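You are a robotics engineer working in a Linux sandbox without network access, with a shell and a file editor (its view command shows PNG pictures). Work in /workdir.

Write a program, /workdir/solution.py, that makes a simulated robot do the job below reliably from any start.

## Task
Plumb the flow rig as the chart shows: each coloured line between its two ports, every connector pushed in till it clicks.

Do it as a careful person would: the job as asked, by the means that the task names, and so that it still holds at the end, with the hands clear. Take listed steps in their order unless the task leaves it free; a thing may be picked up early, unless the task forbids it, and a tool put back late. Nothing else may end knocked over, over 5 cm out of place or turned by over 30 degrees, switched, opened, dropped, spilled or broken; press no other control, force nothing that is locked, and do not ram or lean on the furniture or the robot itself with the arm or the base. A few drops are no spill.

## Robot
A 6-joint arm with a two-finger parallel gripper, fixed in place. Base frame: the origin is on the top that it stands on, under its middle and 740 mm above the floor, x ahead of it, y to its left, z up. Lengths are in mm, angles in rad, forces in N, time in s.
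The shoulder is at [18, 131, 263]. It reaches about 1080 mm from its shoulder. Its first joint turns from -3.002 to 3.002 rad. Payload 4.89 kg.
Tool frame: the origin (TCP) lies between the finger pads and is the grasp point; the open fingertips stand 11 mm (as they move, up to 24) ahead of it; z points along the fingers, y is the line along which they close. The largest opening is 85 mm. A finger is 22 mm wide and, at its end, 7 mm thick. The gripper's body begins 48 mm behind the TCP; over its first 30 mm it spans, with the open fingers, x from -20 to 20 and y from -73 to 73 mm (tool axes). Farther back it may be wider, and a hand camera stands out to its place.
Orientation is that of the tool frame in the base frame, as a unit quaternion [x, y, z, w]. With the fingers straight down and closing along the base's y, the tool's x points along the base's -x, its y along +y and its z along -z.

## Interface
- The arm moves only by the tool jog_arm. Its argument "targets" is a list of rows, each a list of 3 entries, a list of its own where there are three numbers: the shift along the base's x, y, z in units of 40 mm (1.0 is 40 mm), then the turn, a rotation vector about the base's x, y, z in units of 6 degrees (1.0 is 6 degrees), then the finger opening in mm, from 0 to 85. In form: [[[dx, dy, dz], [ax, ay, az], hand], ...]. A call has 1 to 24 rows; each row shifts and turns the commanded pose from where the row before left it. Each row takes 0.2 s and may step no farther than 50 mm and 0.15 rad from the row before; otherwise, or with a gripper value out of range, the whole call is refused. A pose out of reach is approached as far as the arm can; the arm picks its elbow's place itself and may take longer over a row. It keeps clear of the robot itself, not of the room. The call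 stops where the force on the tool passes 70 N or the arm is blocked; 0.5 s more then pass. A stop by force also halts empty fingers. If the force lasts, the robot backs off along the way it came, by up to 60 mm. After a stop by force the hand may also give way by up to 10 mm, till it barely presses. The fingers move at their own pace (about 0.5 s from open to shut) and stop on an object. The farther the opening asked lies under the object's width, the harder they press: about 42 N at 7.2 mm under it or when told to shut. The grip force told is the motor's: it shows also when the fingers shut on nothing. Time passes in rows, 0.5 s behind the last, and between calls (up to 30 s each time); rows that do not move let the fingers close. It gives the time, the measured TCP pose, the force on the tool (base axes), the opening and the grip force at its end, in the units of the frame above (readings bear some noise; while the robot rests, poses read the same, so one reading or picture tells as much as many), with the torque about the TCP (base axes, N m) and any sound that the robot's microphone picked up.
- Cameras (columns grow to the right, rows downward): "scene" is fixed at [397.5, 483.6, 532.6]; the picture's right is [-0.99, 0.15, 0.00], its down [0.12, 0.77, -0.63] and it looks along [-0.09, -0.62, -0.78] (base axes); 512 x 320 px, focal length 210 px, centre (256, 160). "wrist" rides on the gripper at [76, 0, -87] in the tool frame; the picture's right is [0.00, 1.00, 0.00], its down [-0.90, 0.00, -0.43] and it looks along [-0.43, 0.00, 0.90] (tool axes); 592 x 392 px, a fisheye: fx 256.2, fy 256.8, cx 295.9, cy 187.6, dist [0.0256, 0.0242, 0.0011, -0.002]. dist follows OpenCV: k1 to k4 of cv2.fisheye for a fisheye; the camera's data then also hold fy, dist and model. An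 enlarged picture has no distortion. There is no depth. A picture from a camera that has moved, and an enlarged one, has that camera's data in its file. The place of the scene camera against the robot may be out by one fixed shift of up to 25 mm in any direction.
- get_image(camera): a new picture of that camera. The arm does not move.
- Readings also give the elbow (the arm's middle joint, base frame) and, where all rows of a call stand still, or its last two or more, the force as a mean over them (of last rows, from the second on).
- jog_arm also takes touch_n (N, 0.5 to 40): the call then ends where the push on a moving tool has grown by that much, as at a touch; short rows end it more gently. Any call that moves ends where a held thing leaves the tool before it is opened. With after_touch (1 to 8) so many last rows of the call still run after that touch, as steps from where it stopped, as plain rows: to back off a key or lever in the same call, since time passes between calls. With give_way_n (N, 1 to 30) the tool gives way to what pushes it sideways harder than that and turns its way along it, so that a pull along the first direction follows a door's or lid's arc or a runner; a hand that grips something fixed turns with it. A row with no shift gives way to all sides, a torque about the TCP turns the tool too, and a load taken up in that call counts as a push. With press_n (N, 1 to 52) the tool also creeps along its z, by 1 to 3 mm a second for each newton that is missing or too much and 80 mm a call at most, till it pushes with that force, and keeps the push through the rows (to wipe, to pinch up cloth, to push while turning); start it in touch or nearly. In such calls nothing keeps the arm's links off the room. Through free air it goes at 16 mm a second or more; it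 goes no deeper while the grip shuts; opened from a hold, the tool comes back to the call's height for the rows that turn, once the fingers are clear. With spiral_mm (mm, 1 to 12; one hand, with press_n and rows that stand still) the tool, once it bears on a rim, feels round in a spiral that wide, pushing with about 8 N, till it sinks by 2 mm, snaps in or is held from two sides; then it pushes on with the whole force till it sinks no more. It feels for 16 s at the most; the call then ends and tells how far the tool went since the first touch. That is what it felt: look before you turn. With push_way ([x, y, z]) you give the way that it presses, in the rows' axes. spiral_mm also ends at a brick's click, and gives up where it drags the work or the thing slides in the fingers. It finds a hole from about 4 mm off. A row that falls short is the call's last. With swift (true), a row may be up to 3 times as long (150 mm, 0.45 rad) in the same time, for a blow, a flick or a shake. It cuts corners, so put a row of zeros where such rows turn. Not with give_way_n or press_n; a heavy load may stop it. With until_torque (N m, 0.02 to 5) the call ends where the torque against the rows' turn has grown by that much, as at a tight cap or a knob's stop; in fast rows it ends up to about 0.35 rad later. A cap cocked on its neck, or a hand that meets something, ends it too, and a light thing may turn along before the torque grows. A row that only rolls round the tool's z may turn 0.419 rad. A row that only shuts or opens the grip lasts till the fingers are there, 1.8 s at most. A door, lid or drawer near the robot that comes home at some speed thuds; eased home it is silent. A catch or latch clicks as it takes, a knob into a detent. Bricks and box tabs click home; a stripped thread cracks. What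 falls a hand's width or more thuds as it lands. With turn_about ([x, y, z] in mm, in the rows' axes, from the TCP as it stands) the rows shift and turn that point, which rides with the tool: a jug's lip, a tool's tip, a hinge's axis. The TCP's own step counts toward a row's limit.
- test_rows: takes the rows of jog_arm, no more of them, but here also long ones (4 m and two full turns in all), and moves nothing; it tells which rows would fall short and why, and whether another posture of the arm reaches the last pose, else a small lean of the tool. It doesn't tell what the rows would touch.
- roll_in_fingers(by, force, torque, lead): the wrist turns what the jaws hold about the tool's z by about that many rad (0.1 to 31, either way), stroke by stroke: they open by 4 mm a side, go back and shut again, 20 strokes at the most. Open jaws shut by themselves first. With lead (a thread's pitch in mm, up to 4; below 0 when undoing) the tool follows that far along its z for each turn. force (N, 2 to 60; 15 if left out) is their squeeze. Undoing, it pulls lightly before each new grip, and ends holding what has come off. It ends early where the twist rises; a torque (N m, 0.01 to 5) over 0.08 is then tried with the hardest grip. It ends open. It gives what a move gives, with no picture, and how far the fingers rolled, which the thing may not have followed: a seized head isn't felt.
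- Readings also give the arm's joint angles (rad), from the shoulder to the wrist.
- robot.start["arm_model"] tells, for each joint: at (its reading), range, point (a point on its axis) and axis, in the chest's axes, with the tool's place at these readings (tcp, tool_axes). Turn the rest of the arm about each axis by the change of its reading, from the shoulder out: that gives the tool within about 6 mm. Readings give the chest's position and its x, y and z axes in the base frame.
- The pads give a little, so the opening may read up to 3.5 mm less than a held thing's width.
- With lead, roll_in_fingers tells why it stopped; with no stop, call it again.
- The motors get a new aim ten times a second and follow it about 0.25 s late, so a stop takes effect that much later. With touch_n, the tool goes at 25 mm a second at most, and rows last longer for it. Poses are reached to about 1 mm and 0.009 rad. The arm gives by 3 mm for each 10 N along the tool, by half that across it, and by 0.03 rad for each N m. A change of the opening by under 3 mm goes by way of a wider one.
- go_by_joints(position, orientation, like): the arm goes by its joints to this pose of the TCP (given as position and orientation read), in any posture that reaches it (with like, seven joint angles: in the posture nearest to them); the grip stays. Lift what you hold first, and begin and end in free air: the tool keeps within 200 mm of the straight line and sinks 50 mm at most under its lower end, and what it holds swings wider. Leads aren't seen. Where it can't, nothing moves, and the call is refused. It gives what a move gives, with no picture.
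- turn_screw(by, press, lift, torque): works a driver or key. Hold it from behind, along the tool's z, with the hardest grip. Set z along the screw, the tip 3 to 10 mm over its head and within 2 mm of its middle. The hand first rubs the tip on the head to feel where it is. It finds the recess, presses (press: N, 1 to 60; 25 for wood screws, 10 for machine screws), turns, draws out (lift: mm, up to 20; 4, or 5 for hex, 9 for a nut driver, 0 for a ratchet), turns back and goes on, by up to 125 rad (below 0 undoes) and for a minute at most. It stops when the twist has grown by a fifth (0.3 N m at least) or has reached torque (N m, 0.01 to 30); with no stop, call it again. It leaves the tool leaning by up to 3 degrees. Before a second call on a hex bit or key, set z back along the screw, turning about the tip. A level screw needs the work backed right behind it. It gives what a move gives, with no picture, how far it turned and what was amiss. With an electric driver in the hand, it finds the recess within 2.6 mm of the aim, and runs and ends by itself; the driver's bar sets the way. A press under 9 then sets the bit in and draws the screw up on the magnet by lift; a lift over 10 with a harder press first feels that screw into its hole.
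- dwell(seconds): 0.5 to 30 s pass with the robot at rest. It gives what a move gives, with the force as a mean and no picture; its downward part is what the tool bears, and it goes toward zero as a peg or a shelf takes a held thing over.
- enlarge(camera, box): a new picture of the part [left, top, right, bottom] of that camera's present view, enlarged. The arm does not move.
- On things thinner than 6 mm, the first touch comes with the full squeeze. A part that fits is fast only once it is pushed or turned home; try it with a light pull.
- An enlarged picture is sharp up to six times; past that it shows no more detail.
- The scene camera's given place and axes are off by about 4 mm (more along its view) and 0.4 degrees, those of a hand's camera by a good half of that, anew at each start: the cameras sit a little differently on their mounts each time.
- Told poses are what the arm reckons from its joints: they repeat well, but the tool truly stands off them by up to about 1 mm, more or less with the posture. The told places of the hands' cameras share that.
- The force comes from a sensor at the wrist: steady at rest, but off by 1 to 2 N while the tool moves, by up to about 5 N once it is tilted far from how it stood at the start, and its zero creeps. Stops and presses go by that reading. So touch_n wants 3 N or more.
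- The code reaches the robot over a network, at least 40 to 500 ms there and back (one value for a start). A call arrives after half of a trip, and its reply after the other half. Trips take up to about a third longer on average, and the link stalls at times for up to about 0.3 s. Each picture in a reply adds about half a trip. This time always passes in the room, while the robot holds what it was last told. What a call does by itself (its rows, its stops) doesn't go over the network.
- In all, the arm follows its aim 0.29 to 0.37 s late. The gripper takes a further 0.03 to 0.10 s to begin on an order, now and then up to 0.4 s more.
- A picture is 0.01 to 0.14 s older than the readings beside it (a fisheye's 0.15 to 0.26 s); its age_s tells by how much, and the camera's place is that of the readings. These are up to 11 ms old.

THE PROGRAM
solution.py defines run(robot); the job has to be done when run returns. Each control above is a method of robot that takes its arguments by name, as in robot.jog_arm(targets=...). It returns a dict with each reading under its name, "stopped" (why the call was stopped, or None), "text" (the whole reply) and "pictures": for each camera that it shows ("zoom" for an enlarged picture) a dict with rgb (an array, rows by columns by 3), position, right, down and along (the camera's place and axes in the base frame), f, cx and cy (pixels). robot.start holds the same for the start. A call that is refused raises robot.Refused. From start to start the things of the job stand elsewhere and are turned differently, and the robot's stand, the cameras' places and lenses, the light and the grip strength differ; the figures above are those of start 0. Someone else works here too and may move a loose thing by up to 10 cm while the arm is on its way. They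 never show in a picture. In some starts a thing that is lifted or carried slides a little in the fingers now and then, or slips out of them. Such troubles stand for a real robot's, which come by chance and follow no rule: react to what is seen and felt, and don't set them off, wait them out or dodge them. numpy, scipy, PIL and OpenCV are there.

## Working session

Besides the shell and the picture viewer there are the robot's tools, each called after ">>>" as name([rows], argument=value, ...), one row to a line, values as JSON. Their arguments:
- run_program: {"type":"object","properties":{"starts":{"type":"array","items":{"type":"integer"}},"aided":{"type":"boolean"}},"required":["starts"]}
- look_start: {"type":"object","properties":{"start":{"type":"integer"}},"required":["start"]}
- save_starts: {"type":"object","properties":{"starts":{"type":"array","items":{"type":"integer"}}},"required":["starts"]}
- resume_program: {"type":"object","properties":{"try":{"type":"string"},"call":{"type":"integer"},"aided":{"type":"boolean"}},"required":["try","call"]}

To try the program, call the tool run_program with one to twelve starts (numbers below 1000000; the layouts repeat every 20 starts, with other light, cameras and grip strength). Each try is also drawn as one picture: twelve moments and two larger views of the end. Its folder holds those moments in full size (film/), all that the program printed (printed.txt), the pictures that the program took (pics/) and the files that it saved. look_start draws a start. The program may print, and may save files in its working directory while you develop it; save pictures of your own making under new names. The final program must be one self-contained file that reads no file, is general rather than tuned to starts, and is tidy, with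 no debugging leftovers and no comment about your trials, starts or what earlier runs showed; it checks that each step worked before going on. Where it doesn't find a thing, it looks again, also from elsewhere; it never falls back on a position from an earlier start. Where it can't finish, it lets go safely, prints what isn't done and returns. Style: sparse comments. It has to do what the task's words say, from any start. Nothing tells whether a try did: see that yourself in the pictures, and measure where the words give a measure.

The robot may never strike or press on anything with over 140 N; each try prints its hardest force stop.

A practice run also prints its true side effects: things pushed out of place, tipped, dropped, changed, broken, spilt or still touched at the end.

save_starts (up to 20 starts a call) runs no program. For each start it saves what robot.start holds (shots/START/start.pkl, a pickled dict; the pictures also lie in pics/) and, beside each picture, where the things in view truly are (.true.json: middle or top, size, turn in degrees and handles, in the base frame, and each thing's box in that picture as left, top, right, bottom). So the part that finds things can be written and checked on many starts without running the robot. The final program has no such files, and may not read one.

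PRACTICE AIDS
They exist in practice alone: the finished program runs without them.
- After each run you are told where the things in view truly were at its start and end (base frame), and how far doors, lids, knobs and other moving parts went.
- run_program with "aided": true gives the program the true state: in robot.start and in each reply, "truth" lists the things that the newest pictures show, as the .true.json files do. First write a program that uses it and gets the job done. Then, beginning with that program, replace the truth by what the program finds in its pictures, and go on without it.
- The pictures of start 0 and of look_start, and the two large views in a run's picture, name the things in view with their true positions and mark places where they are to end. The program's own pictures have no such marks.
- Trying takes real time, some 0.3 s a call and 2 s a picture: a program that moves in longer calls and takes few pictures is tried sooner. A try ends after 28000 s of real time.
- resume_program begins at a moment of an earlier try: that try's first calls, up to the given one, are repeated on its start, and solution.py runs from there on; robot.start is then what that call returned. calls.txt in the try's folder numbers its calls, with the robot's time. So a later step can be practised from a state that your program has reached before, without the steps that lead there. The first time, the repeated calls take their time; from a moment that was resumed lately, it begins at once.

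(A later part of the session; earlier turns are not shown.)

```bash
cd /workdir && cat src/c_rig.py src/d_hand.py
```

```text
SAFE_HEIGHT = 460.0
RIG_TOP = 175.0


def wide_look(arm):
    """Enlarged pictures of all that the camera sees past the fingers."""
    return [arm.tile([left, top, left + 150, top + 150]) for left in (14, 152, 290, 428) for top in (0, 138)]


def find_lines(arm):
    """Looks round from high up for the loose lines; the frame is put on them, its y toward their tails."""
    start = arm.at * [1, 1, 0]
    arm.move(start + EZ * max(arm.at[2], SAFE_HEIGHT), grip=85)
    earlier, sure = [], []
    for swing in (0, 0.5, -0.5):
        out = turn(EZ * swing) @ unit(start)
        spot = (480 * out if swing else start) + EZ * SAFE_HEIGHT
        for yaw in (0, 0.8, -0.8, -1.6, 1.6):
            arm.move(spot, axes=hand_axes(turn(EZ * yaw) @ out))
            bench = BenchMap(wide_look(arm), spot[:2] - 760, spot[:2] + 760)
            seen = [c for colour in HUES for c in bench.connectors(colour)]
            # Only what lies on the bench keeps its place on the map from one view to the next.
            sure += [c for c in seen if any(c.matches(e, 14) for e in earlier) and not any(c.matches(s, 14) for s in sure)]
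            earlier += seen
            groups = [[b for b in sure if np.linalg.norm(a.at - b.at) < 450 and a.nose @ b.nose > 0.3] for a in sure]
            group = max(groups, key=len, default=[])
            if len(group) >= 5:
                ahead = unit(sum(c.nose for c in group))
                arm.reframe(np.mean([c.at for c in group], 0) * [1, 1, 0], axes_along(np.cross(EZ, ahead)))
                return
    raise Trouble("the lines were not found")


def calibrate_camera(arm):
    for place in ([0, 90, 200], [-70, 60, 170], [60, 130, 170]):
        arm.move(place, axes=hand_axes(-EY), grip=85)
        if arm.calibrate():
            return
    raise Trouble("the fingers were not seen clearly")


def find_ports(arm):
    """Returns the ports in their order; the frame is put at the foot of the first, its y out of their faces."""
    views = []
    for x, y, z in ((-110, 30, 180), (90, 30, 180), (-10, 0, 200), (-220, 20, 170), (170, 10, 190), (0, 100, 220)):
        axes = hand_axes(-EY, 0.7)
        if not arm.reaches([x, y, z], axes):
            continue
        arm.move([x, y, z], axes=axes)
        views += [arm.tile([left, 50, left + 170, 220]) for left in (70, 164, 258, 352)]
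        ports = ports_in(views)
        if len(ports) < 2 * len(HUES):
            continue
        along = np.linalg.svd(ports[:, :2] - ports[:, :2].mean(0))[2][0]
        axes = axes_along(np.append(along * np.sign(along[0]), 0))
        local = ports @ axes
        if len(ports) == 2 * len(HUES) and abs(local - np.median(local, 0))[:, 1:].max() < 4:
            origin = np.array([local[:, 0].min(), np.median(local[:, 1]), 0])
            arm.reframe(axes @ origin, axes)
            return [np.array([x, 0, np.median(local[:, 2])]) for x in np.sort(local[:, 0]) - origin[0]]
    raise Trouble("the row of ports was not found")


def read_chart(arm, ports):
    """The line colour of each port."""
    middle = (ports[0][0] + ports[-1][0]) / 2
    for x, y, z in ((0, 70, 400), (-70, 40, 380), (70, 110, 420), (-20, 160, 400)):
        arm.move([middle + x, y, z], axes=hand_axes(-EY, 0.85))
        dots = chart_dots(arm.tile([140, 20, 452, 260]), RIG_TOP)
        if dots and grouping([d[0] for d in dots]) == grouping([p[0] for p in ports]):
            return [d[1] for d in dots]
    raise Trouble("the chart could not be read")


class Rig:
    """The ports in their order, the colour that each takes, and those that are plugged."""

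    def __init__(self, ports, colours):
        self.ports, self.colours, self.plugged = ports, colours, set()
        self.awkward = []

    def ports_of(self, colour):
        return [k for k, c in enumerate(self.colours) if c == colour]

    def open_ports(self, colour):
        return [k for k in self.ports_of(colour) if k not in self.plugged]

    def zone(self, colour):
        """The stretch of the bench that a line hangs over once it is plugged."""
        left, right = self.ports_of(colour)
        return self.ports[left][0] - 35, self.ports[right][0] + 35

    def seated(self, k):
        return Connector(self.colours[k], self.ports[k], axes_along(-EY))

    def obstacles(self):
        """Points on the modules, on the bottles that stand on them and below each plugged connector."""
        profile = [(0, z) for z in range(0, 95, 10)] + [(-20, z) for z in range(90, 150, 10)]
        profile += [(y, 162) for y in range(-26, -70, -10)]
        points = [(x, y, z) for x in np.arange(self.ports[0][0] - 40, self.ports[-1][0] + 45, 8) for y, z in profile]
        points += [(self.ports[k][0] + x, y, z) for k in self.plugged
                   for x in (-6, 6) for y in range(0, 48, 8) for z in range(0, 55, 10)]
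        return np.array(points)


# The lean of the fingers keeps the hand off the bottles; the body's front stands out past them.
HOLD_TILT = np.radians(13)
HOLD_AT = np.array([18.6, 0.0, -19.9])
OPENING = 19.0
TRAVEL_HEIGHT = 115.0
BENCH_DEPTH = 310.0

# The hand with its fingers at OPENING, as boxes in the tool frame: x from, x to, half width, z from, z to.
HAND_BOXES = np.array([(-11, 11, 17, 0, 24), (-15, 15, 24, -12, 18), (-15, 15, 42, -35, -12), (-20, 20, 56, -55, -35),
                       (-20, 20, 72, -100, -55), (-40, 40, 40, -230, -100), (-58, -33, 16, -126, -82),
                       (40, 104, 17, -130, -84)], float)


def hand_fits(arm, rig, at, axes):
    x, y, z = ((rig.obstacles() - at) @ axes).T[:, :, None]
    x0, x1, half, z0, z1 = HAND_BOXES.T
    hits = (x > x0 - 3) & (x < x1 + 3) & (abs(y) < half + 3) & (z > z0 - 3) & (z < z1 + 3)
    return not hits.any() and arm.reaches(at, axes) and arm.reaches([*at[:2], TRAVEL_HEIGHT], axes)


def grip_pose(connector, backward=False, yaw=0.0, roll=0.0):
    """Where the hand stands to take a lying connector; backward, the camera is on the side of its nose."""
    way = turn(EZ * yaw) @ connector.nose * (-1 if backward else 1)
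    frame = axes_along(way) @ turn(EX * roll)
    at = connector.middle + frame @ (EX * BODY_LEN / 2 - HOLD_AT) + EZ * 12 * abs(roll)
    return at, hand_axes(way, HOLD_TILT, roll)


def grip_style(arm, rig, connector, backward):
    """The plainest (backward, yaw, roll) with which the hand gets at the connector, or None."""
    for yaw, roll in ((0, 0), (0.15, 0), (-0.15, 0), (0, 0.1), (0, -0.1), (0, 0.2), (0, -0.2)):
        if hand_fits(arm, rig, *grip_pose(connector, backward, yaw, roll)):
            return backward, yaw, roll
    return None


def fingers_fit(bench, colour, at, way, half_width):
    """Whether nothing lies on this piece of a line, or beside it where the fingers come down."""
    reach = OPENING / 2
    litter = (bench.covered(bench.lines[colour], at, way, (-12, 13), (half_width + 3, reach + 8))
              + bench.covered(bench.others[colour], at, way, (-12, 13), (0, reach + 8))
              + bench.covered(bench.bodies, at, way, (-12, 13), (reach + 8, reach + 13)))
    return litter < 14


def travel(arm, at, axes, **options):
    """Goes up, over and down to a pose."""
    height = max(TRAVEL_HEIGHT, at[2])
    start = np.array([*arm.at[:2], np.clip(arm.at[2], TRAVEL_HEIGHT, TRAVEL_HEIGHT + 30)])
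    over = np.array([*at[:2], min(height, TRAVEL_HEIGHT + 30)])
    if min(arm.at[2], height) > TRAVEL_HEIGHT + 30:
        arm.move(at, axes=axes, **options)
    else:
        arm.move((start, arm.axes), (over, axes), (at, axes), **options)


def lower_to(arm, at, axes):
    """Lowers the hand the last stretch, feeling for what may be in its way."""
    arm.move(at + EZ * 18, axes=axes, pace=20)
    arm.move(at + EZ * 1.5, axes=axes, pace=2.5, touch_n=9)
    arm.settle(at)


def look_closely(arm, rig, connector, style):
    """The connector as two near views show it, and a map of what lies round it."""
    at, axes = grip_pose(connector, *style)
    spots = [at + axes @ [0, side, 0] + EZ * 70 for side in (28, -28, 0)]
    views = []
    for spot in [s for s in spots if arm.reaches(s, axes)][:2]:
        if views:
            arm.move(spot, axes=axes)
        else:
            travel(arm, spot, axes, grip=50 if spot[1] < 75 else 85)
        views.append(arm.look_at(connector.middle, 52))
    middle = connector.middle[:2]
    bench = BenchMap(views, middle - 60, middle + 60)
    near = [c for c in bench.connectors(connector.colour) if c.matches(connector, 22)]
    if not near:
        raise Trouble("the connector is no longer where it was seen")
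    found = min(near, key=lambda c: np.linalg.norm(c.middle - connector.middle))
    found = found.refined(views, [3, 3, 4, 0.001, 0.15, 0.15], 5)
    if found.score < 0.5 or not 3 < found.middle[2] < 30:
        rig.awkward.append(connector)
        raise Trouble("the connector was not seen clearly")
    return found, BenchMap(views, middle - 60, middle + 60, found.middle[2])


def held_as_seen(view, held, spread, search=4):
    return held.carried(*view.tool).refined([view], spread, search, held_outline).relative(*view.tool)


def holding(arm):
    return arm.grip == 0 and abs(arm.gap - 2 * BODY_R) < 2


def pick(arm, rig, connector, backward=False):
    """Takes a connector off the bench; returns how it sits in the hand."""
    seen, bench = look_closely(arm, rig, connector, grip_style(arm, rig, connector, backward))
    style = grip_style(arm, rig, seen, backward)
    if style is None or not fingers_fit(bench, seen.colour, seen.middle, seen.nose, BODY_R):
        rig.awkward.append(connector)
        raise Trouble("there is no room for the fingers")
    at, axes = grip_pose(seen, *style)
    arm.move(at + EZ * 45, axes=axes, grip=OPENING)
    lower_to(arm, at, axes)
    arm.set_grip(0)
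    if not holding(arm):
        rig.awkward.append(connector)
        raise Trouble("the fingers did not close on the connector")
    held = Connector(seen.colour, turn(EY * (np.pi - HOLD_TILT)).T @ HOLD_AT, turn(EY * (np.pi - HOLD_TILT)).T)
    if backward:
        return Connector(seen.colour, held.at - held.nose * BODY_LEN, held.axes @ turn(EZ * np.pi))
    held.at = held.at + held.axes[:, 2] * ((seen.at - arm.at) @ arm.axes - held.at) @ held.axes[:, 2]
    return held_as_seen(arm.look_at(seen.middle, 30), held, [3, 1, 0.01, 0.001, 0.05, 0.005])


def let_go(arm):
    arm.set_grip(OPENING + 3)
    arm.move(arm.at + EZ * 35, pace=15)


def put_down(arm, at, axes):
    travel(arm, at + EZ * 30, axes, pace=30)
    arm.move(at + EZ * 10, axes=axes, pace=10)
    arm.nudge(at + EZ * 0.5 - arm.at, rows=5, touch_n=6)
    let_go(arm)


def port_axes(arm, port, held):
    """The hand's axes that point the held connector into a port, rolled so that the arm works at ease."""
    nose = held.nose
    tilt = np.clip(np.arctan2(nose[2], -nose[0]), HOLD_TILT - 0.04, HOLD_TILT + 0.3)
    for elbow in ((0.55, 2.66), (0.2, 2.76)):
        for roll in (0, -0.1, 0.1, -0.2, 0.2, -0.3, 0.3):
            axes = hand_axes(-EY, tilt, roll)
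            if all(arm.reaches(port + shift - axes @ held.tip, axes, elbow) for shift in ([0, -15, 0], [0, 45, 45])):
                return axes
    raise Trouble("the port is out of reach")


def feel_port(arm, port, held, axes):
    """Touches the panel just under the hole, which fixes the depth; a picture then shows hole and connector."""
    up = np.cross(axes[:, 1], EY)
    under = port - 6 * up - axes @ held.tip
    arm.move(under + 18 * EY, axes=axes, pace=15)
    held = held_as_seen(arm.look_at(port + 25 * EY, 36), held, [4, 1, 0.3, 0.001, 0.1, 0.005], 6)
    arm.move(port - 6 * up - axes @ held.tip + 7 * EY, axes=axes, pace=6, touch_n=5)
    touched = arm.nudge(-14 * EY, rows=24, rest=0, touch_n=3.5)
    if not touched or not holding(arm):
        raise Trouble("the connector did not touch the panel")
    view = arm.look_at(port + 18 * EY, 32)
    (hole, _), fit = track((port, np.column_stack([np.cross(EY, up), EY, up])), [3, 0.01, 3, 0.001, 0.001, 0.001],
                           [view], [view.darkness()], port_outline, 4, (1, 0.6, 0.4, 0.3))
    seen = held.carried(*view.tool)
    seen.at = seen.at - EY * seen.tip[1]
    seen = seen.refined([view], [0.01, 1, 4, 0.001, 0.1, 0.005], 5, held_outline)
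    goal = arm.at + hole - seen.tip
    arm.nudge(4 * EY, rest=0)
    return (hole, goal) if min(fit, seen.score) > 0.6 else None, seen.relative(*view.tool)


def push_home(arm, goal):
    """Pushes the connector in from goal, where its tip is at the mouth of the hole; returns how deep it got."""
    arm.move(goal + 11 * EY, pace=8)
    for out in (6, 3, 1):
        arm.nudge((goal + out * EY - arm.at) * [0.6, 1, 0.6], rows=2)
    free = arm.force
    arm.nudge(-4.5 * EY, rows=4)
    if (goal - arm.at)[1] > 1.2:
        arm.nudge(-10.5 * EY, rows=10, touch_n=18)
    depth = (goal - arm.at)[1]
    arm.nudge(EY * np.clip((arm.force - free)[1] - 2, 0, 30) / 3.6)
    return depth


def plug(arm, rig, held, k):
    """Carries the held connector to its port and pushes it in till it clicks."""
    port = rig.ports[k]
    axes = port_axes(arm, port, held)
    travel(arm, np.array([port[0], 95, TRAVEL_HEIGHT]), axes, pace=30)
    for _ in range(5):
        if not holding(arm):
            raise Trouble("the connector slipped out")
        aim, held = feel_port(arm, port, held, axes)
        axes = port_axes(arm, port, held)
        if (axes @ held.nose)[1] > -0.99:
            raise Trouble("the connector has turned in the fingers")
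        if aim is None or (arm.axes @ held.nose)[1] > -0.9985 and np.linalg.norm(rotvec(axes.T @ arm.axes)) > 0.03:
            continue
        rig.ports[k], goal = aim
        arm.heard = ""
        depth = push_home(arm, goal)
        if depth > 3:
            clicked = "snap" in arm.heard
            rig.plugged.add(k)
            let_go(arm)
            if not clicked or depth < NOSE_LEN - 1.5:
                check_plug(arm, rig, k)
            return
        arm.move(goal + 8 * EY, pace=4)
    raise Trouble("the connector did not go in")


def check_plug(arm, rig, k):
    """Looks whether the connector sits flush in its port and pushes it home if not; True if it needed nothing."""
    flush = rig.seated(k)
    held = flush.relative(*grip_pose(flush))
    axes = port_axes(arm, rig.ports[k], held)
    at = flush.at - axes @ held.at
    for attempt in range(3):
        travel(arm, at + [0, 28, 45], axes, grip=50)
        seen = flush.refined([arm.look_at(flush.middle, 36)], [6, 1.5, 0.3, 0.001, 0.05, 0.05], 6)
        gap = seen.at[1]
        if seen.score < 0.5 or gap > NOSE_LEN + 1:
            break
        if gap < 2:
            return attempt == 0
        arm.move(at + [0, gap + 2, 45], grip=OPENING)
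        lower_to(arm, at + EY * (gap + 2), axes)
        arm.set_grip(0)
        if holding(arm):
            arm.nudge(-EY * (gap + 5), rows=12, touch_n=20)
            arm.nudge(3 * EY)
        let_go(arm)
    rig.plugged.discard(k)
    return False
```

```bash
cd /workdir && cat src/e_job.py dev/x_log.py dev/x_dbg.py dev/mk.sh dev/maps.py dev/m.py dev/h.py
```

```text
LANE = 42.0


def map_bench(arm, rig, wide=False):
    """A map of the bench in front of the rig, from nearly straight above."""
    left, right = rig.ports[0][0], rig.ports[-1][0]
    places = np.linspace(left + 10, right - 45, 4)
    axes, views = hand_axes(-EY, -0.2), []
    for x in places[::1 if arm.at[0] < places.mean() else -1]:
        inward = np.sign(places.mean() - x)
        spots = [np.array([x + inward * step, 95 + step * (inward > 0), 250]) for step in range(0, 150, 20)]
        spot = next((s for s in spots if arm.reaches(s, axes)), None)
        if spot is not None:
            travel(arm, spot, axes, grip=85)
            views += wide_look(arm) if wide else [arm.tile([166, 0, 426, 260])]
    margin = 350 if wide else 190
    return BenchMap(views, (left - margin, -60 if wide else 0), (right + margin, 380))


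def loose_connectors(rig, bench):
    loose = []
    for colour in HUES:
        ghosts = [view.eye + (rig.seated(k).middle - view.eye) * (view.eye[2] - BODY_R) / (view.eye[2] - rig.ports[k][2])
                  for k in rig.ports_of(colour) if k in rig.plugged for view in bench.views]
        found = [c for c in bench.connectors(colour) if all(np.linalg.norm(c.middle - g) > 14 for g in ghosts)
                 and (c.middle[1] > 4 or not rig.ports[0][0] - 90 < c.middle[0] < rig.ports[-1][0] + 90)]
        for coarse in found[:len(rig.open_ports(colour))]:
            view = min(bench.views, key=lambda v: np.linalg.norm(v.eye - coarse.at) - 1e3 * v.shows(v.project(coarse.at)))
            fine = coarse.refined([view], [3, 3, 0.01, 0.001, 0.001, 0.15], 0)
            loose.append(fine if fine.score > 0.6 else coarse)
    return loose


def next_line(rig, loose):
    """A line that is begun, or else the one whose zone is freest; the end zone is kept for parking till last."""
    todo = sorted((c for c in HUES if rig.open_ports(c)), key=rig.zone)
    begun = [c for c in todo if len(rig.open_ports(c)) == 1]

    def clutter(colour):
        low, high = rig.zone(colour)
        return sum(max(0, min(c.middle[0] - low, high - c.middle[0])) for c in loose if c.colour not in (colour, todo[0]))

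    return begun[0] if begun else min(todo[1:] or todo, key=clutter)


def lane_outside(zones, x, side):
    for low, high in sorted(zones, reverse=side < 0):
        if low < x < high:
            x = high if side > 0 else low
    return x


def clearing_move(rig, loose, colour):
    """The next (connector, lane, side) that shifts other lines out of a line's zone, keeping their order."""
    zones = [rig.zone(c) for c in HUES if c == colour or len(rig.open_ports(c)) < 2]
    low, high = rig.zone(colour)
    for side, edge, far_edge in ((-1, low, high), (1, high, low)):
        row = [c for c in loose if c.colour != colour and c.middle[1] < 230 and side * (c.middle[0] - far_edge) > 0
               and (np.sign(sum(rig.zone(c.colour)) - low - high) == side or side * (c.middle[0] - edge) > 0)]
        move, lane = None, edge
        for c in sorted(row, key=lambda c: side * c.middle[0]):
            if side * (c.middle[0] - lane) > -8:
                break
            lane = lane_outside(zones, lane, side)
            move, lane = (c, lane, side), lane + side * LANE
        if move:
            return move
    return None


def within_line_reach(rig, colour, point):
    return all(np.linalg.norm(point - rig.ports[k]) < 300 for k in rig.ports_of(colour) if k in rig.plugged)


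def room_for(rig, bench, spot, leaving):
    """Whether a connector could lie there and be taken again."""
    others = bench.covered(bench.others[spot.colour], spot.middle, spot.nose, (-24, 22), (0, 21))
    bodies = bench.covered(bench.bodies, spot.middle, spot.nose, (-30, 28), (0, 28))
    own = bench.covered(bench.bodies, leaving.middle, leaving.nose, (-20, 14), (0, 8)) * spot.matches(leaving, 18)
    legs = all(abs(spot.middle[0] - rig.ports[k][0]) > 30 or spot.middle[1] > 140 for k in rig.plugged)
    return (others + bodies - own < 10 and legs and 40 < spot.middle[1] < BENCH_DEPTH - 70
            and within_line_reach(rig, spot.colour, spot.at))


def shift(arm, rig, bench, connector, backward, places):
    """Lays a connector down, pointing at the rig, in the first of the places that has room."""
    for x, y in places:
        for way in (-EY, unit([0.6, -1, 0])):
            spot = Connector(connector.colour, np.array([x, y, BODY_R]) + way * BODY_LEN / 2, axes_along(way))
            pose = grip_pose(spot, backward)
            if (room_for(rig, bench, spot, connector) and hand_fits(arm, rig, *pose)
                    and hand_fits(arm, rig, *grip_pose(spot))):
                pick(arm, rig, connector, backward)
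                put_down(arm, *pose)
                return True
    return False


def draw_out(arm, rig, bench, colour, tube):
    """Pulls a line by its tube, traced from a connector that cannot be taken, till that lies in the open."""
    plans = []
    for i in range(4, min(len(tube) - 3, 50), 2):
        back = unit(tube[i + 2] - tube[i - 2])
        raised = any(np.linalg.norm(tube[i] - rig.ports[k]) < 110 for k in rig.ports_of(colour) if k in rig.plugged)
        if raised or tube[i][1] > BENCH_DEPTH or not fingers_fit(bench, colour, tube[i], back, TUBE_R):
            continue
        trail = 4 * i + BOOT_LEN + BODY_LEN
        for bend in (0, 0.5, -0.5, 1.0, -1.0, 1.5, -1.5):
            for length in (45, 70, 100, 140):
                end = tube[i] + turn(EZ * bend) @ back * length
                way = unit(tube[i] - trail * back - end)
                spot = Connector(colour, end + way * trail + EZ * (BODY_R - TUBE_R), axes_along(way))
                if 45 < end[1] < BENCH_DEPTH - 20 and within_line_reach(rig, colour, end):
                    roomy = room_for(rig, bench, spot, spot)
                    plans.append((trail + 0.5 * length + 25 * abs(bend) + 300 * (not roomy), i, back, end, way))
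    for _, i, back, end, way in sorted(plans, key=lambda p: p[0]):
        for sign in (1, -1):
            at, axes = grip_pose(Connector(colour, tube[i] + EZ * (BODY_R - TUBE_R - 0.4) - back * BODY_LEN / 2,
                                           axes_along(-back)), sign < 0)
            goal, goal_axes = at + end - tube[i], hand_axes(sign * way, HOLD_TILT)
            if hand_fits(arm, rig, at, axes) and hand_fits(arm, rig, goal, goal_axes):
                travel(arm, at + EZ * 45, axes, grip=OPENING)
                lower_to(arm, at, axes)
                arm.set_grip(0)
                if 0.5 < arm.gap < 2 * TUBE_R + 1.5:
                    arm.move(at + EZ * 8, goal + EZ * 8, goal + EZ, axes=goal_axes, pace=10)
                let_go(arm)
                return True
    return False


def can_take(rig, bench, connector):
    failed = sum(connector.matches(a, 8) for a in rig.awkward)
    return not failed and fingers_fit(bench, connector.colour, connector.middle, connector.nose, BODY_R)


def make_takeable(arm, rig, bench, connector):
    """Turns a connector round with a backward grip, or draws it out by its tube."""
    x, y = connector.middle[:2]
    places = sorted(((x + dx, y + dy) for dx in range(-150, 151, 15) for dy in range(-150, 151, 15)),
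                    key=lambda p: np.hypot(p[0] - x, p[1] - y))
    if can_take(rig, bench, connector) and grip_style(arm, rig, connector, True):
        if shift(arm, rig, bench, connector, True, places):
            return True
    tail = connector.at - connector.nose * (BODY_LEN + BOOT_LEN)
    return draw_out(arm, rig, bench, connector.colour, bench.follow(connector.colour, tail, -connector.nose))


def pairings(rig, ends, colour):
    """(connector, port) pairs, first those that leave the line's other end in the open and the line untwisted."""
    def cost(pair):
        connector, k = pair
        port, total = rig.ports[k], 0.0
        for other in (e for e in ends if e is not connector):
            right = np.sign(connector.middle[0] - other.middle[0])
            total += 300 * (abs(other.middle[0] - port[0]) < 35) + max(0, np.linalg.norm(other.at - port) - 300)
            total += 60 * ((k == rig.ports_of(colour)[1]) != (right > 0))
            total += 80 * (right * (port[0] - other.middle[0]) < 0)
        return total

    return sorted(((c, k) for c in ends for k in rig.open_ports(colour)), key=cost)


def work(arm, rig):
    """Does the next thing that brings the job on."""
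    bench = map_bench(arm, rig)
    loose = loose_connectors(rig, bench)
    colour = next_line(rig, loose)
    if not any(c.colour == colour for c in loose):
        bench = map_bench(arm, rig, wide=True)
        loose = loose_connectors(rig, bench)

    def ready(connector):
        return can_take(rig, bench, connector) and grip_style(arm, rig, connector, False)

    move = len(rig.open_ports(colour)) == 2 and clearing_move(rig, loose, colour)
    if move:
        connector, lane, side = move
        places = [(lane + side * step, y) for step in range(4, 70, 12) for y in (75, 95, 55, 115, 135, 155, 175)]
        if can_take(rig, bench, connector):
            for backward in (False, True):
                if grip_style(arm, rig, connector, backward) and shift(arm, rig, bench, connector, backward, places):
                    return
        elif make_takeable(arm, rig, bench, connector):
            return
    ends = [c for c in loose if c.colour == colour]
    for connector, k in pairings(rig, ends, colour):
        if ready(connector):
            return plug(arm, rig, pick(arm, rig, connector), k)
    if any(make_takeable(arm, rig, bench, c) for c in ends):
        return
    raise Trouble(f"no end of the {colour} line can be taken")


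def back_off(arm):
    """Sets down what is held, in front of the rig, and lifts the hand clear."""
    if arm.grip == 0 and arm.gap > 0.5 and arm.at[2] > 40:
        arm.move([arm.at[0], max(arm.at[1], 80), arm.at[2]], pace=15)
        arm.nudge(EZ * (27 - arm.at[2]), rows=24, touch_n=6)
    arm.set_grip(OPENING + 3)
    arm.move([*arm.at[:2], max(arm.at[2], TRAVEL_HEIGHT)], pace=20)


def plumb(arm, rig):
    for _ in range(45):
        try:
            done = len(rig.plugged) == len(rig.ports)
            if done or "pop" in arm.heard:
                arm.heard = ""
                if all([check_plug(arm, rig, k) for k in sorted(rig.plugged)]) and done:
                    return
            else:
                work(arm, rig)
        except Trouble as trouble:
            print("trying again:", trouble)
            back_off(arm)
    raise Trouble("too many steps went wrong")


def run(robot):
    arm, rig = Arm(robot), None
    try:
        find_lines(arm)
        arm.move([0, 90, SAFE_HEIGHT], axes=hand_axes(-EY))
        calibrate_camera(arm)
        ports = find_ports(arm)
        rig = Rig(ports, read_chart(arm, ports))
        plumb(arm, rig)
        travel(arm, np.array([ports[-1][0] / 2, 150, 250]), hand_axes(-EY))
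        print("All lines are plugged as the chart shows.")
    except Trouble as trouble:
        print("Not finished:", trouble)


class Logged:
    def __init__(self, robot):
        self._r=robot; self.start=robot.start; self.Refused=robot.Refused; self.n=0
        self.f=open('replies.txt','w')
    def __getattr__(self,name):
        fn=getattr(self._r,name)
        def call(**kw):
            self.n+=1
            r=fn(**kw)
            if name!='enlarge':
                k={a:b for a,b in kw.items() if a!='targets'}
                t=kw.get('targets')
                if t: k['rows']=len(t); k['sum']=(np.sum([x[0] for x in t],0)*40).round(1).tolist(); k['grip']=t[-1][2]
                self.f.write(f"#{self.n} {name} {k}\n{r['text']}\n"); self.f.flush()
            return r
        return call


_track=track
_n=[0]
def track(pose, spread, views, signals, outline, search, reaches):
    (at,axes),fit=_track(pose, spread, views, signals, outline, search, reaches)
    _n[0]+=1
    for j,view in enumerate(views):
        im = (view.rgb*200/view.white.mean()).clip(0,255).astype(np.uint8)[..., ::-1].copy()
        m, n = outline(view, at, axes)
        for p in view.project(at + m @ axes.T):
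            if abs(p).max()<5000: cv2.circle(im, tuple(np.round(p*16).astype(int).tolist()), 16, (255, 0, 255), -1, cv2.LINE_AA, 4)
        cv2.putText(im,f'{fit:.2f}',(500,20),0,0.6,(0,0,255),2)
        cv2.imwrite(f't{_n[0]:03d}_{j}_{outline.__name__[:4]}.jpg', im)
    return (at,axes),fit


import time as _time
np.set_printoptions(suppress=True,precision=1,linewidth=200)
_A=[None]
def _d(c): return f"{c.colour[0].upper()}({c.middle[0]:.0f},{c.middle[1]:.0f},{np.degrees(np.arctan2(c.nose[1],c.nose[0])):.0f}d)"
def _say(*a): print(f"[{_A[0].reading['time_s']:.0f}s #{_A[0].robot.n}]",*a,file=_F,flush=True)
_F=open('debug.txt','w')
def _wrap(name,before=None,after=None):
    fn=globals()[name]
    def w(*a,**k):
        if before: before(*a,**k)
        try: r=fn(*a,**k)
        except Trouble as t:
            if name in('work','check_plug'): _say('TROUBLE',t)
            raise
        if after: after(r,*a,**k)
        return r
    globals()[name]=w
_m=[0]
def _loose(r,rig,bench):
    _m[0]+=1
    im=(bench.image[...,::-1]*200).clip(0,255).astype(np.uint8).copy()
    for c in r:
        p=(c.tip[:2]-bench.low);q=(c.tip+c.nose*8)[:2]-bench.low
        cv2.line(im,tuple(p.astype(int).tolist()),tuple(q.astype(int).tolist()),(255,0,255),2)
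    cv2.imwrite(f'map{_m[0]:02d}.png',im)
    _say(f'map{_m[0]}',' '.join(_d(c) for c in r))
_wrap('loose_connectors',after=_loose)
_wrap('work')
def _h(h): 
    R=turn(EY*(np.pi-HOLD_TILT)); return f"{R@h.at-HOLD_AT} pitch {np.degrees(np.arcsin((R@h.nose)[2])):.1f} fit {h.score:.2f}"
_wrap('pick',before=lambda arm,rig,c,b=False:_say('pick',_d(c),'backward' if b else ''),after=lambda r,arm,*a:_say(' held',_h(r),'gap',arm.gap,'t',_n[0]))
_wrap('look_closely',after=lambda r,*a:_say(' close',_d(r[0]),f'z {r[0].middle[2]:.1f} pitch {np.degrees(np.arcsin(r[0].nose[2])):.0f} fit {r[0].score:.2f}',a[3]))
_wrap('put_down',before=lambda arm,at,axes:_say('put_down',at))
_wrap('plug',before=lambda arm,rig,h,k:_say('plug',k))
_wrap('feel_port',after=lambda r,arm,port,*a:_say(' feel',None if r[0] is None else r[0][0]-port,_h(r[1]),'t',_n[0]))
_wrap('push_home',after=lambda r,arm,goal:_say(' depth',round(r,1),arm.heard.split(),arm.at-goal))
_wrap('check_plug',after=lambda r,arm,rig,k:(not r) and _say(' check',k,r,k in rig.plugged,'t',_n[0]))
_wrap('draw_out',after=lambda r,arm,rig,b,c,t:_say('draw_out',c,len(t),r))
_wrap('clearing_move',after=lambda r,*a:r and _say('clear',a[2],_d(r[0]),round(r[1]),r[2]))
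_wrap('shift',after=lambda r,*a:r or _say('no shift'))
_wrap('read_chart',after=lambda r,arm,ports:_say('rig',arm.frame[0],round(np.degrees(heading(arm.frame[1]))-90,1),''.join(c[0] for c in r),arm.mount[0]-CAMERA_AT))
_Arm=Arm
def Arm(robot):
    _A[0]=_Arm(Logged(robot)); return _A[0]
def _end(r,arm,rig):
    b=map_bench(arm,rig); cv2.imwrite('final.png',(b.image[...,::-1]*200).clip(0,255).astype(np.uint8))
    _say('DONE cpu',round(_time.process_time()))
_wrap('plumb',after=_end)
#!/bin/bash
cd /workdir; cat src/*.py > dev/lib.py; cat src/*.py $@ > solution.py; python3 -c "import ast;ast.parse(open('solution.py').read())"
import sys,glob,cv2,numpy as np
run=sys.argv[1]; fs=sorted(glob.glob(f'/workdir/runs/{run}/map*.png'))+glob.glob(f'/workdir/runs/{run}/final.png')
if len(sys.argv)>2: fs=[fs[int(i)-1] for i in sys.argv[2].split(',')]
ims=[]
for f in fs:
    im=cv2.imread(f)
    if im.shape[1]>1000: im=im[60:,160:]
    im=im[:340,90:790].copy(); cv2.putText(im,f.split('/')[-1][:-4],(5,330),0,.6,(0,0,0),2); ims.append(np.pad(im,((0,3),(0,3),(0,0))))
n=3 if len(ims)>4 else 2
while len(ims)%n: ims.append(ims[0]*0)
m=np.vstack([np.hstack(ims[i:i+n]) for i in range(0,len(ims),n)])
s=min(1,1650/m.shape[1]); cv2.imwrite('/workdir/dev/a.png',cv2.resize(m,None,fx=s,fy=s,interpolation=cv2.INTER_AREA))
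import sys,cv2,numpy as np
# usage: m.py cols width files...
cols=int(sys.argv[1]);W=int(sys.argv[2]);fs=sys.argv[3:]
ims=[]
for f in fs:
    im=cv2.imread(f)
    im=cv2.resize(im,(W,int(W*im.shape[0]/im.shape[1])),interpolation=cv2.INTER_AREA if W<im.shape[1] else cv2.INTER_CUBIC)
    cv2.putText(im,f.split('/')[-1][:-4],(5,16),0,0.5,(0,0,255),1)
    ims.append(im)
rows=[]
for i in range(0,len(ims),cols):
    r=ims[i:i+cols];H=max(x.shape[0] for x in r)
    r=[np.pad(x,((0,H-x.shape[0]),(0,0),(0,0))) for x in r]
    while len(r)<cols:r.append(r[0]*0)
    rows.append(np.hstack(r))
cv2.imwrite('/workdir/dev/a.png',np.vstack(rows))
import sys,json,glob,pickle,cv2,numpy as np
sys.path.insert(0,'/workdir/dev')
from lib import *
np.set_printoptions(suppress=True,precision=2,linewidth=200)
def pic(f):
    d=json.load(open(f[:-4]+'.json')); d['rgb']=cv2.imread(f)[...,::-1].copy(); return d
def fr(x,y,deg): return np.array([x,y,0.]),turn(EZ*np.radians(deg))
M0=(CAMERA_AT,CAMERA_AXES)
def zooms(run): return sorted(glob.glob(f'/workdir/runs/{run}/pics/*zoom.png'))
```

```bash
cd /workdir && ls runs/015_start14 | head -20 && cat runs/015_start14/debug.txt && grep -n -B30 -A12 "in row 3" runs/015_start14/replies.txt | cut -c1-260 | head -120
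```

```text
calls.txt
debug.txt
film
film.png
final.png
map01.png
map02.png
map03.png
map04.png
map05.png
map06.png
map07.png
map08.png
map09.png
map10.png
map11.png
map12.png
map13.png
map14.png
map15.png
[48s #51] rig [ 81.6 237.2   0. ] 45.1 ggyyrbrb [ 3.1 -0.8 -1.2]
[58s #59] map1 R(140,52,-95d) R(97,56,-95d) B(273,50,-88d) B(317,52,-87d) G(222,60,-93d) G(178,62,-93d) Y(457,64,-116d) Y(417,83,-116d)
[58s #59] clear yellow R(97,56,-95d) 36 -1
[58s #59] pick R(97,56,-95d) 
[63s #63]  close R(97,57,-95d) z 6.7 pitch -2 fit 0.97 (False, 0, 0)
[73s #70]  held [-0.2 -0.  -0.2] pitch 1.0 fit 1.00 gap 12.0 t 11
[73s #70] put_down [32.2 81.6 25.9]
[93s #83] map2 R(31,72,-100d) R(137,53,-75d) B(273,50,-87d) B(317,52,-88d) G(178,62,-93d) G(222,60,-92d) Y(457,64,-116d) Y(417,83,-116d)
[93s #83] clear yellow G(178,62,-93d) 78 -1
[93s #83] pick G(178,62,-93d) 
[98s #87]  close G(178,62,-93d) z 6.7 pitch -2 fit 0.96 (False, 0, 0)
[107s #93]  held [-0.5  0.   0. ] pitch 0.9 fit 1.00 gap 12.0 t 21
[107s #93] put_down [74.2 81.6 25.9]
[127s #106] map3 R(31,72,-101d) R(137,53,-75d) B(317,52,-88d) B(273,50,-87d) G(216,63,-63d) G(72,72,-110d) Y(457,64,-116d) Y(417,83,-116d)
[127s #106] clear yellow G(216,63,-63d) 120 -1
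[127s #106] pick G(216,63,-63d) 
[133s #110]  close G(216,64,-63d) z 6.5 pitch -1 fit 0.95 (False, 0, 0)
[143s #117]  held [-0.4  0.   0.6] pitch 0.8 fit 1.00 gap 12.0 t 31
[143s #117] put_down [ 92.2 121.6  25.9]
[161s #130] map4 R(31,71,-101d) R(137,54,-76d) B(317,52,-88d) B(273,50,-88d) G(81,105,-87d) G(96,112,-95d) Y(457,64,-116d) Y(417,83,-116d)
[161s #130] clear yellow B(317,52,-88d) 369 1
[161s #130] pick B(317,52,-88d) 
[167s #134]  close B(317,53,-88d) z 7.8 pitch -2 fit 0.95 (False, 0, 0)
[178s #142]  held [-1.7 -0.   0.9] pitch 0.2 fit 1.00 gap 12.0 t 41
[178s #142] put_down [373.2  81.6  25.9]
[198s #155] map5 R(31,71,-101d) R(137,54,-76d) B(278,54,-104d) B(375,71,-81d) G(96,112,-95d) G(81,105,-87d) Y(457,64,-116d) Y(417,83,-116d)
[198s #155] clear yellow B(278,54,-104d) 327 1
[198s #155] pick B(278,54,-104d) 
[204s #159]  close B(279,54,-104d) z 5.4 pitch -1 fit 1.00 (False, 0, 0)
[215s #167]  held [ 1.6  0.  -1. ] pitch 2.5 fit 1.00 gap 12.0 t 51
[215s #167] put_down [331.2  81.6  25.9]
[234s #180] map6 R(31,72,-101d) R(137,54,-76d) B(332,75,-88d) B(377,69,-83d) G(96,112,-95d) G(81,106,-87d) Y(457,64,-116d) Y(417,83,-116d)
[234s #180] clear yellow R(137,54,-76d) 285 1
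[234s #180] pick R(137,54,-76d) 
[239s #184]  close R(137,54,-76d) z 5.8 pitch -1 fit 0.99 (False, 0, 0)
[249s #191]  held [ 0.2 -0.  -0.4] pitch 0.5 fit 1.00 gap 12.0 t 61
[249s #191] put_down [289.2  81.6  25.9]
[269s #204] map7 R(44,81,-148d) R(290,70,-57d) B(332,75,-89d) B(377,69,-83d) G(93,103,-130d) G(104,94,-138d) Y(457,64,-116d) Y(417,83,-116d)
[269s #204] pick Y(417,83,-116d) 
[276s #208]  close Y(418,83,-116d) z 6.3 pitch -1 fit 0.97 (False, 0, 0)
[286s #215]  held [ 0.  -0.  -0.2] pitch 0.9 fit 0.95 gap 12.0 t 71
[286s #215] plug 2
[299s #222]  feel [-0.   0.  -0.3] [-0.  -0.  -0.2] pitch 0.7 fit 1.00 t 74
[312s #229]  depth 9.3 ['snap'] [ 0.1 -9.1 -0.1]
[325s #239] map8 R(290,70,-57d) R(45,81,-147d) B(332,75,-89d) B(372,71,-84d) G(93,103,-129d) G(105,94,-139d) Y(385,106,-19d)
[347s #249] draw_out yellow 90 True
[357s #257] map9 R(290,66,-50d) R(45,81,-146d) B(331,75,-87d) B(372,71,-84d) G(104,94,-138d) G(93,103,-127d) Y(291,137,-15d)
[357s #257] pick Y(291,137,-15d) 
[364s #261]  close Y(291,136,-16d) z 6.1 pitch -1 fit 0.97 (False, 0, 0)
[375s #269]  held [ 1.6  0.1 -0.3] pitch 1.5 fit 0.95 gap 12.0 t 90
[375s #269] plug 3
[389s #276]  feel [-0.1  0.  -0.6] [ 1.  0. -0.] pitch 1.1 fit 0.95 t 93
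[401s #283]  depth 9.0 ['snap'] [-0.  -8.8 -0.1]
[414s #293] map10 R(290,66,-50d) R(45,81,-146d) B(331,75,-87d) B(372,71,-84d) G(104,94,-139d) G(92,103,-127d)
[414s #293] pick B(372,71,-84d) 
[420s #297]  close B(373,72,-84d) z 7.1 pitch -2 fit 0.97 (False, 0, 0)
[429s #303]  held [-0.4 -0.1 -0.6] pitch 0.3 fit 1.00 gap 12.0 t 101
[429s #303] plug 7
[441s #310]  feel [-0.  -0.   0.1] [ 0.3 -0.  -1. ] pitch 1.0 fit 1.00 t 104
[454s #317]  depth 9.3 ['snap'] [ 0.2 -9.2  0.4]
[466s #327] map11 R(290,66,-50d) R(45,81,-146d) B(345,78,-138d) G(104,94,-139d) G(93,103,-127d)
[466s #327] pick B(345,78,-138d) 
[472s #331]  close B(346,78,-138d) z 6.4 pitch -2 fit 1.00 (False, 0, 0)
[481s #337]  held [-0.1 -0.1 -0.6] pitch 1.0 fit 1.00 gap 11.5 t 111
[481s #337] plug 5
[494s #344]  feel [-0.2  0.  -0.3] [ 0.1 -0.1 -0.6] pitch 1.2 fit 1.00 t 114
[506s #351]  depth 9.3 ['snap'] [ 0.1 -9.2  0. ]
[519s #361] map12 R(290,66,-50d) R(45,81,-146d) G(104,94,-139d) G(93,103,-127d)
[519s #361] pick R(290,66,-50d) 
[525s #365]  close R(290,66,-50d) z 6.2 pitch -1 fit 0.99 (False, 0, -0.1)
[534s #371]  held [ 0.4 -0.1 -1.6] pitch 0.5 fit 0.86 gap 12.0 t 120
[534s #371] plug 4
[547s #378]  feel [-0.2 -0.  -0.1] [ 0.  -0.2 -1.5] pitch 0.0 fit 0.95 t 123
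[559s #385]  depth 9.2 ['snap'] [-0.2 -8.9  0.4]
[572s #395] map13 R(54,87,-151d) G(100,103,-152d)
[572s #395] pick R(54,87,-151d) 
[578s #399]  close R(55,87,-150d) z 6.9 pitch -2 fit 0.85 (False, 0.15, 0)
[590s #407]  held [-0.8 -0.1  0.6] pitch 0.1 fit 1.00 gap 11.5 t 127
[590s #407] plug 6
[604s #414]  feel [-0.3 -0.  -0.2] [ 0.3 -0.1 -0.1] pitch 0.9 fit 0.95 t 130
[616s #421]  depth 9.3 ['snap'] [-0.4 -9.2  0.1]
[629s #431] map14 G(100,101,-153d)
[653s #441] draw_out green 94 True
[666s #450] map15 G(98,173,-161d) G(122,85,-142d)
[666s #450] pick G(98,173,-161d) 
[679s #455]  close G(99,173,-160d) z 6.2 pitch -2 fit 1.00 (False, 0, 0)
[690s #463]  held [ 0.6 -0.1  0.1] pitch 1.2 fit 1.00 gap 12.0 t 135
[690s #463] plug 0
[710s #471]  feel [ 0.1  0.  -0.4] [ 0.6 -0.1 -0.2] pitch 1.0 fit 1.00 t 138
[723s #478]  depth 9.5 ['snap'] [ 0.3 -9.3  0.1]
[736s #488] map16 G(138,37,-54d)
[757s #498] draw_out green 66 True
[766s #506] map17 G(124,67,-27d)
[766s #506] pick G(124,67,-27d) 
[773s #510]  close G(124,67,-27d) z 5.8 pitch -1 fit 0.83 (False, 0, 0)
[783s #517]  held [ 1.6 -0.  -0.4] pitch 1.6 fit 1.00 gap 12.0 t 142
[783s #517] plug 1
[796s #524]  feel [-0.3  0.  -0.3] [ 0.9 -0.   0. ] pitch 1.0 fit 1.00 t 145
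[809s #531]  depth 9.3 ['snap'] [ 0.  -9.2 -0.3]
[840s #557] DONE cpu 38
4714-chest axes: [[1.0, 0.0, 0.0], [0.0, 1.0, 0.0], [0.0, 0.0, 1.0]]
4715-#494 jog_arm {'rows': 3, 'sum': [0.7, -0.0, -0.6], 'grip': 19.0}
4716-time_s: 749.0
4717-position: [109.7, 364.8, 26.3]
4718-orientation: [0.032, 0.993, -0.002, 0.11]
4719-contact_force: [-0.7, 1.1, 2.2]
4720-mean force: [-0.31, 1.17, 2.27]
4721-ft_torque: [0.03, 0.15, -0.03]
4722-finger_gap: 19.3
4723-grip_force: 0.2
4724-joint angles: [1.206, 0.461, 0.0, 2.545, 3.075, 1.78, 1.262]
4725-elbow: [121.0, 178.9, 644.2]
4726-joints allow a turn about the tool's z of: [1.745, -4.189]
4727-chest position: [-0.1, -0.1, 263.0]
4728-chest axes: [[1.0, 0.0, 0.0], [0.0, 1.0, 0.0], [0.0, 0.0, 1.0]]
4729-#495 jog_arm {'rows': 3, 'sum': [0.0, 0.0, 0.0], 'grip': 0.0}
4730-time_s: 750.9
4731-position: [110.4, 364.6, 26.3]
4732-orientation: [0.028, 0.994, -0.001, 0.109]
4733-contact_force: [0.5, -0.9, -1.4]
4734-mean force: [-0.25, -0.13, 4.67]
4735-ft_torque: [0.12, 0.02, 0.01]
4736-finger_gap: 3.1
4737-grip_force: 42.1
4738-joint angles: [1.203, 0.461, 0.0, 2.546, 3.079, 1.778, 1.251]
4739-elbow: [121.0, 178.9, 644.2]
4740-joints allow a turn about the tool's z of: [1.745, -4.189]
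4741-chest position: [-0.1, -0.1, 263.0]
4742-chest axes: [[1.0, 0.0, 0.0], [0.0, 1.0, 0.0], [0.0, 0.0, 1.0]]
4743-stops so far: 1, the hardest at 70 N
4744:stopped in row 3: the force on the tool passed its limit at 70 N (the readings are from after the stop); the commanded pose is now the measured one
4745-#496 jog_arm {'rows': 9, 'sum': [-44.8, 3.2, 0.2], 'grip': 0.0}
4746-time_s: 753.4
4747-position: [65.4, 367.7, 26.2]
4748-orientation: [0.028, 0.993, -0.004, 0.113]
4749-contact_force: [1.1, 0.3, -0.9]
4750-mean force: [0.97, 0.21, -0.73]
4751-ft_torque: [-0.02, 0.13, -0.01]
4752-finger_gap: 2.8
4753-grip_force: 42.2
4754-joint angles: [1.335, 0.454, 0.0, 2.525, 3.019, 1.794, 1.386]
4755-elbow: [97.0, 183.1, 644.9]
4756-joints allow a turn about the tool's z of: [1.571, -4.363]
```

```bash
cd /workdir && python3 dev/maps.py 015_start14 1,2,3,4,5,6,7,8,9
```

```text
(no output)
```

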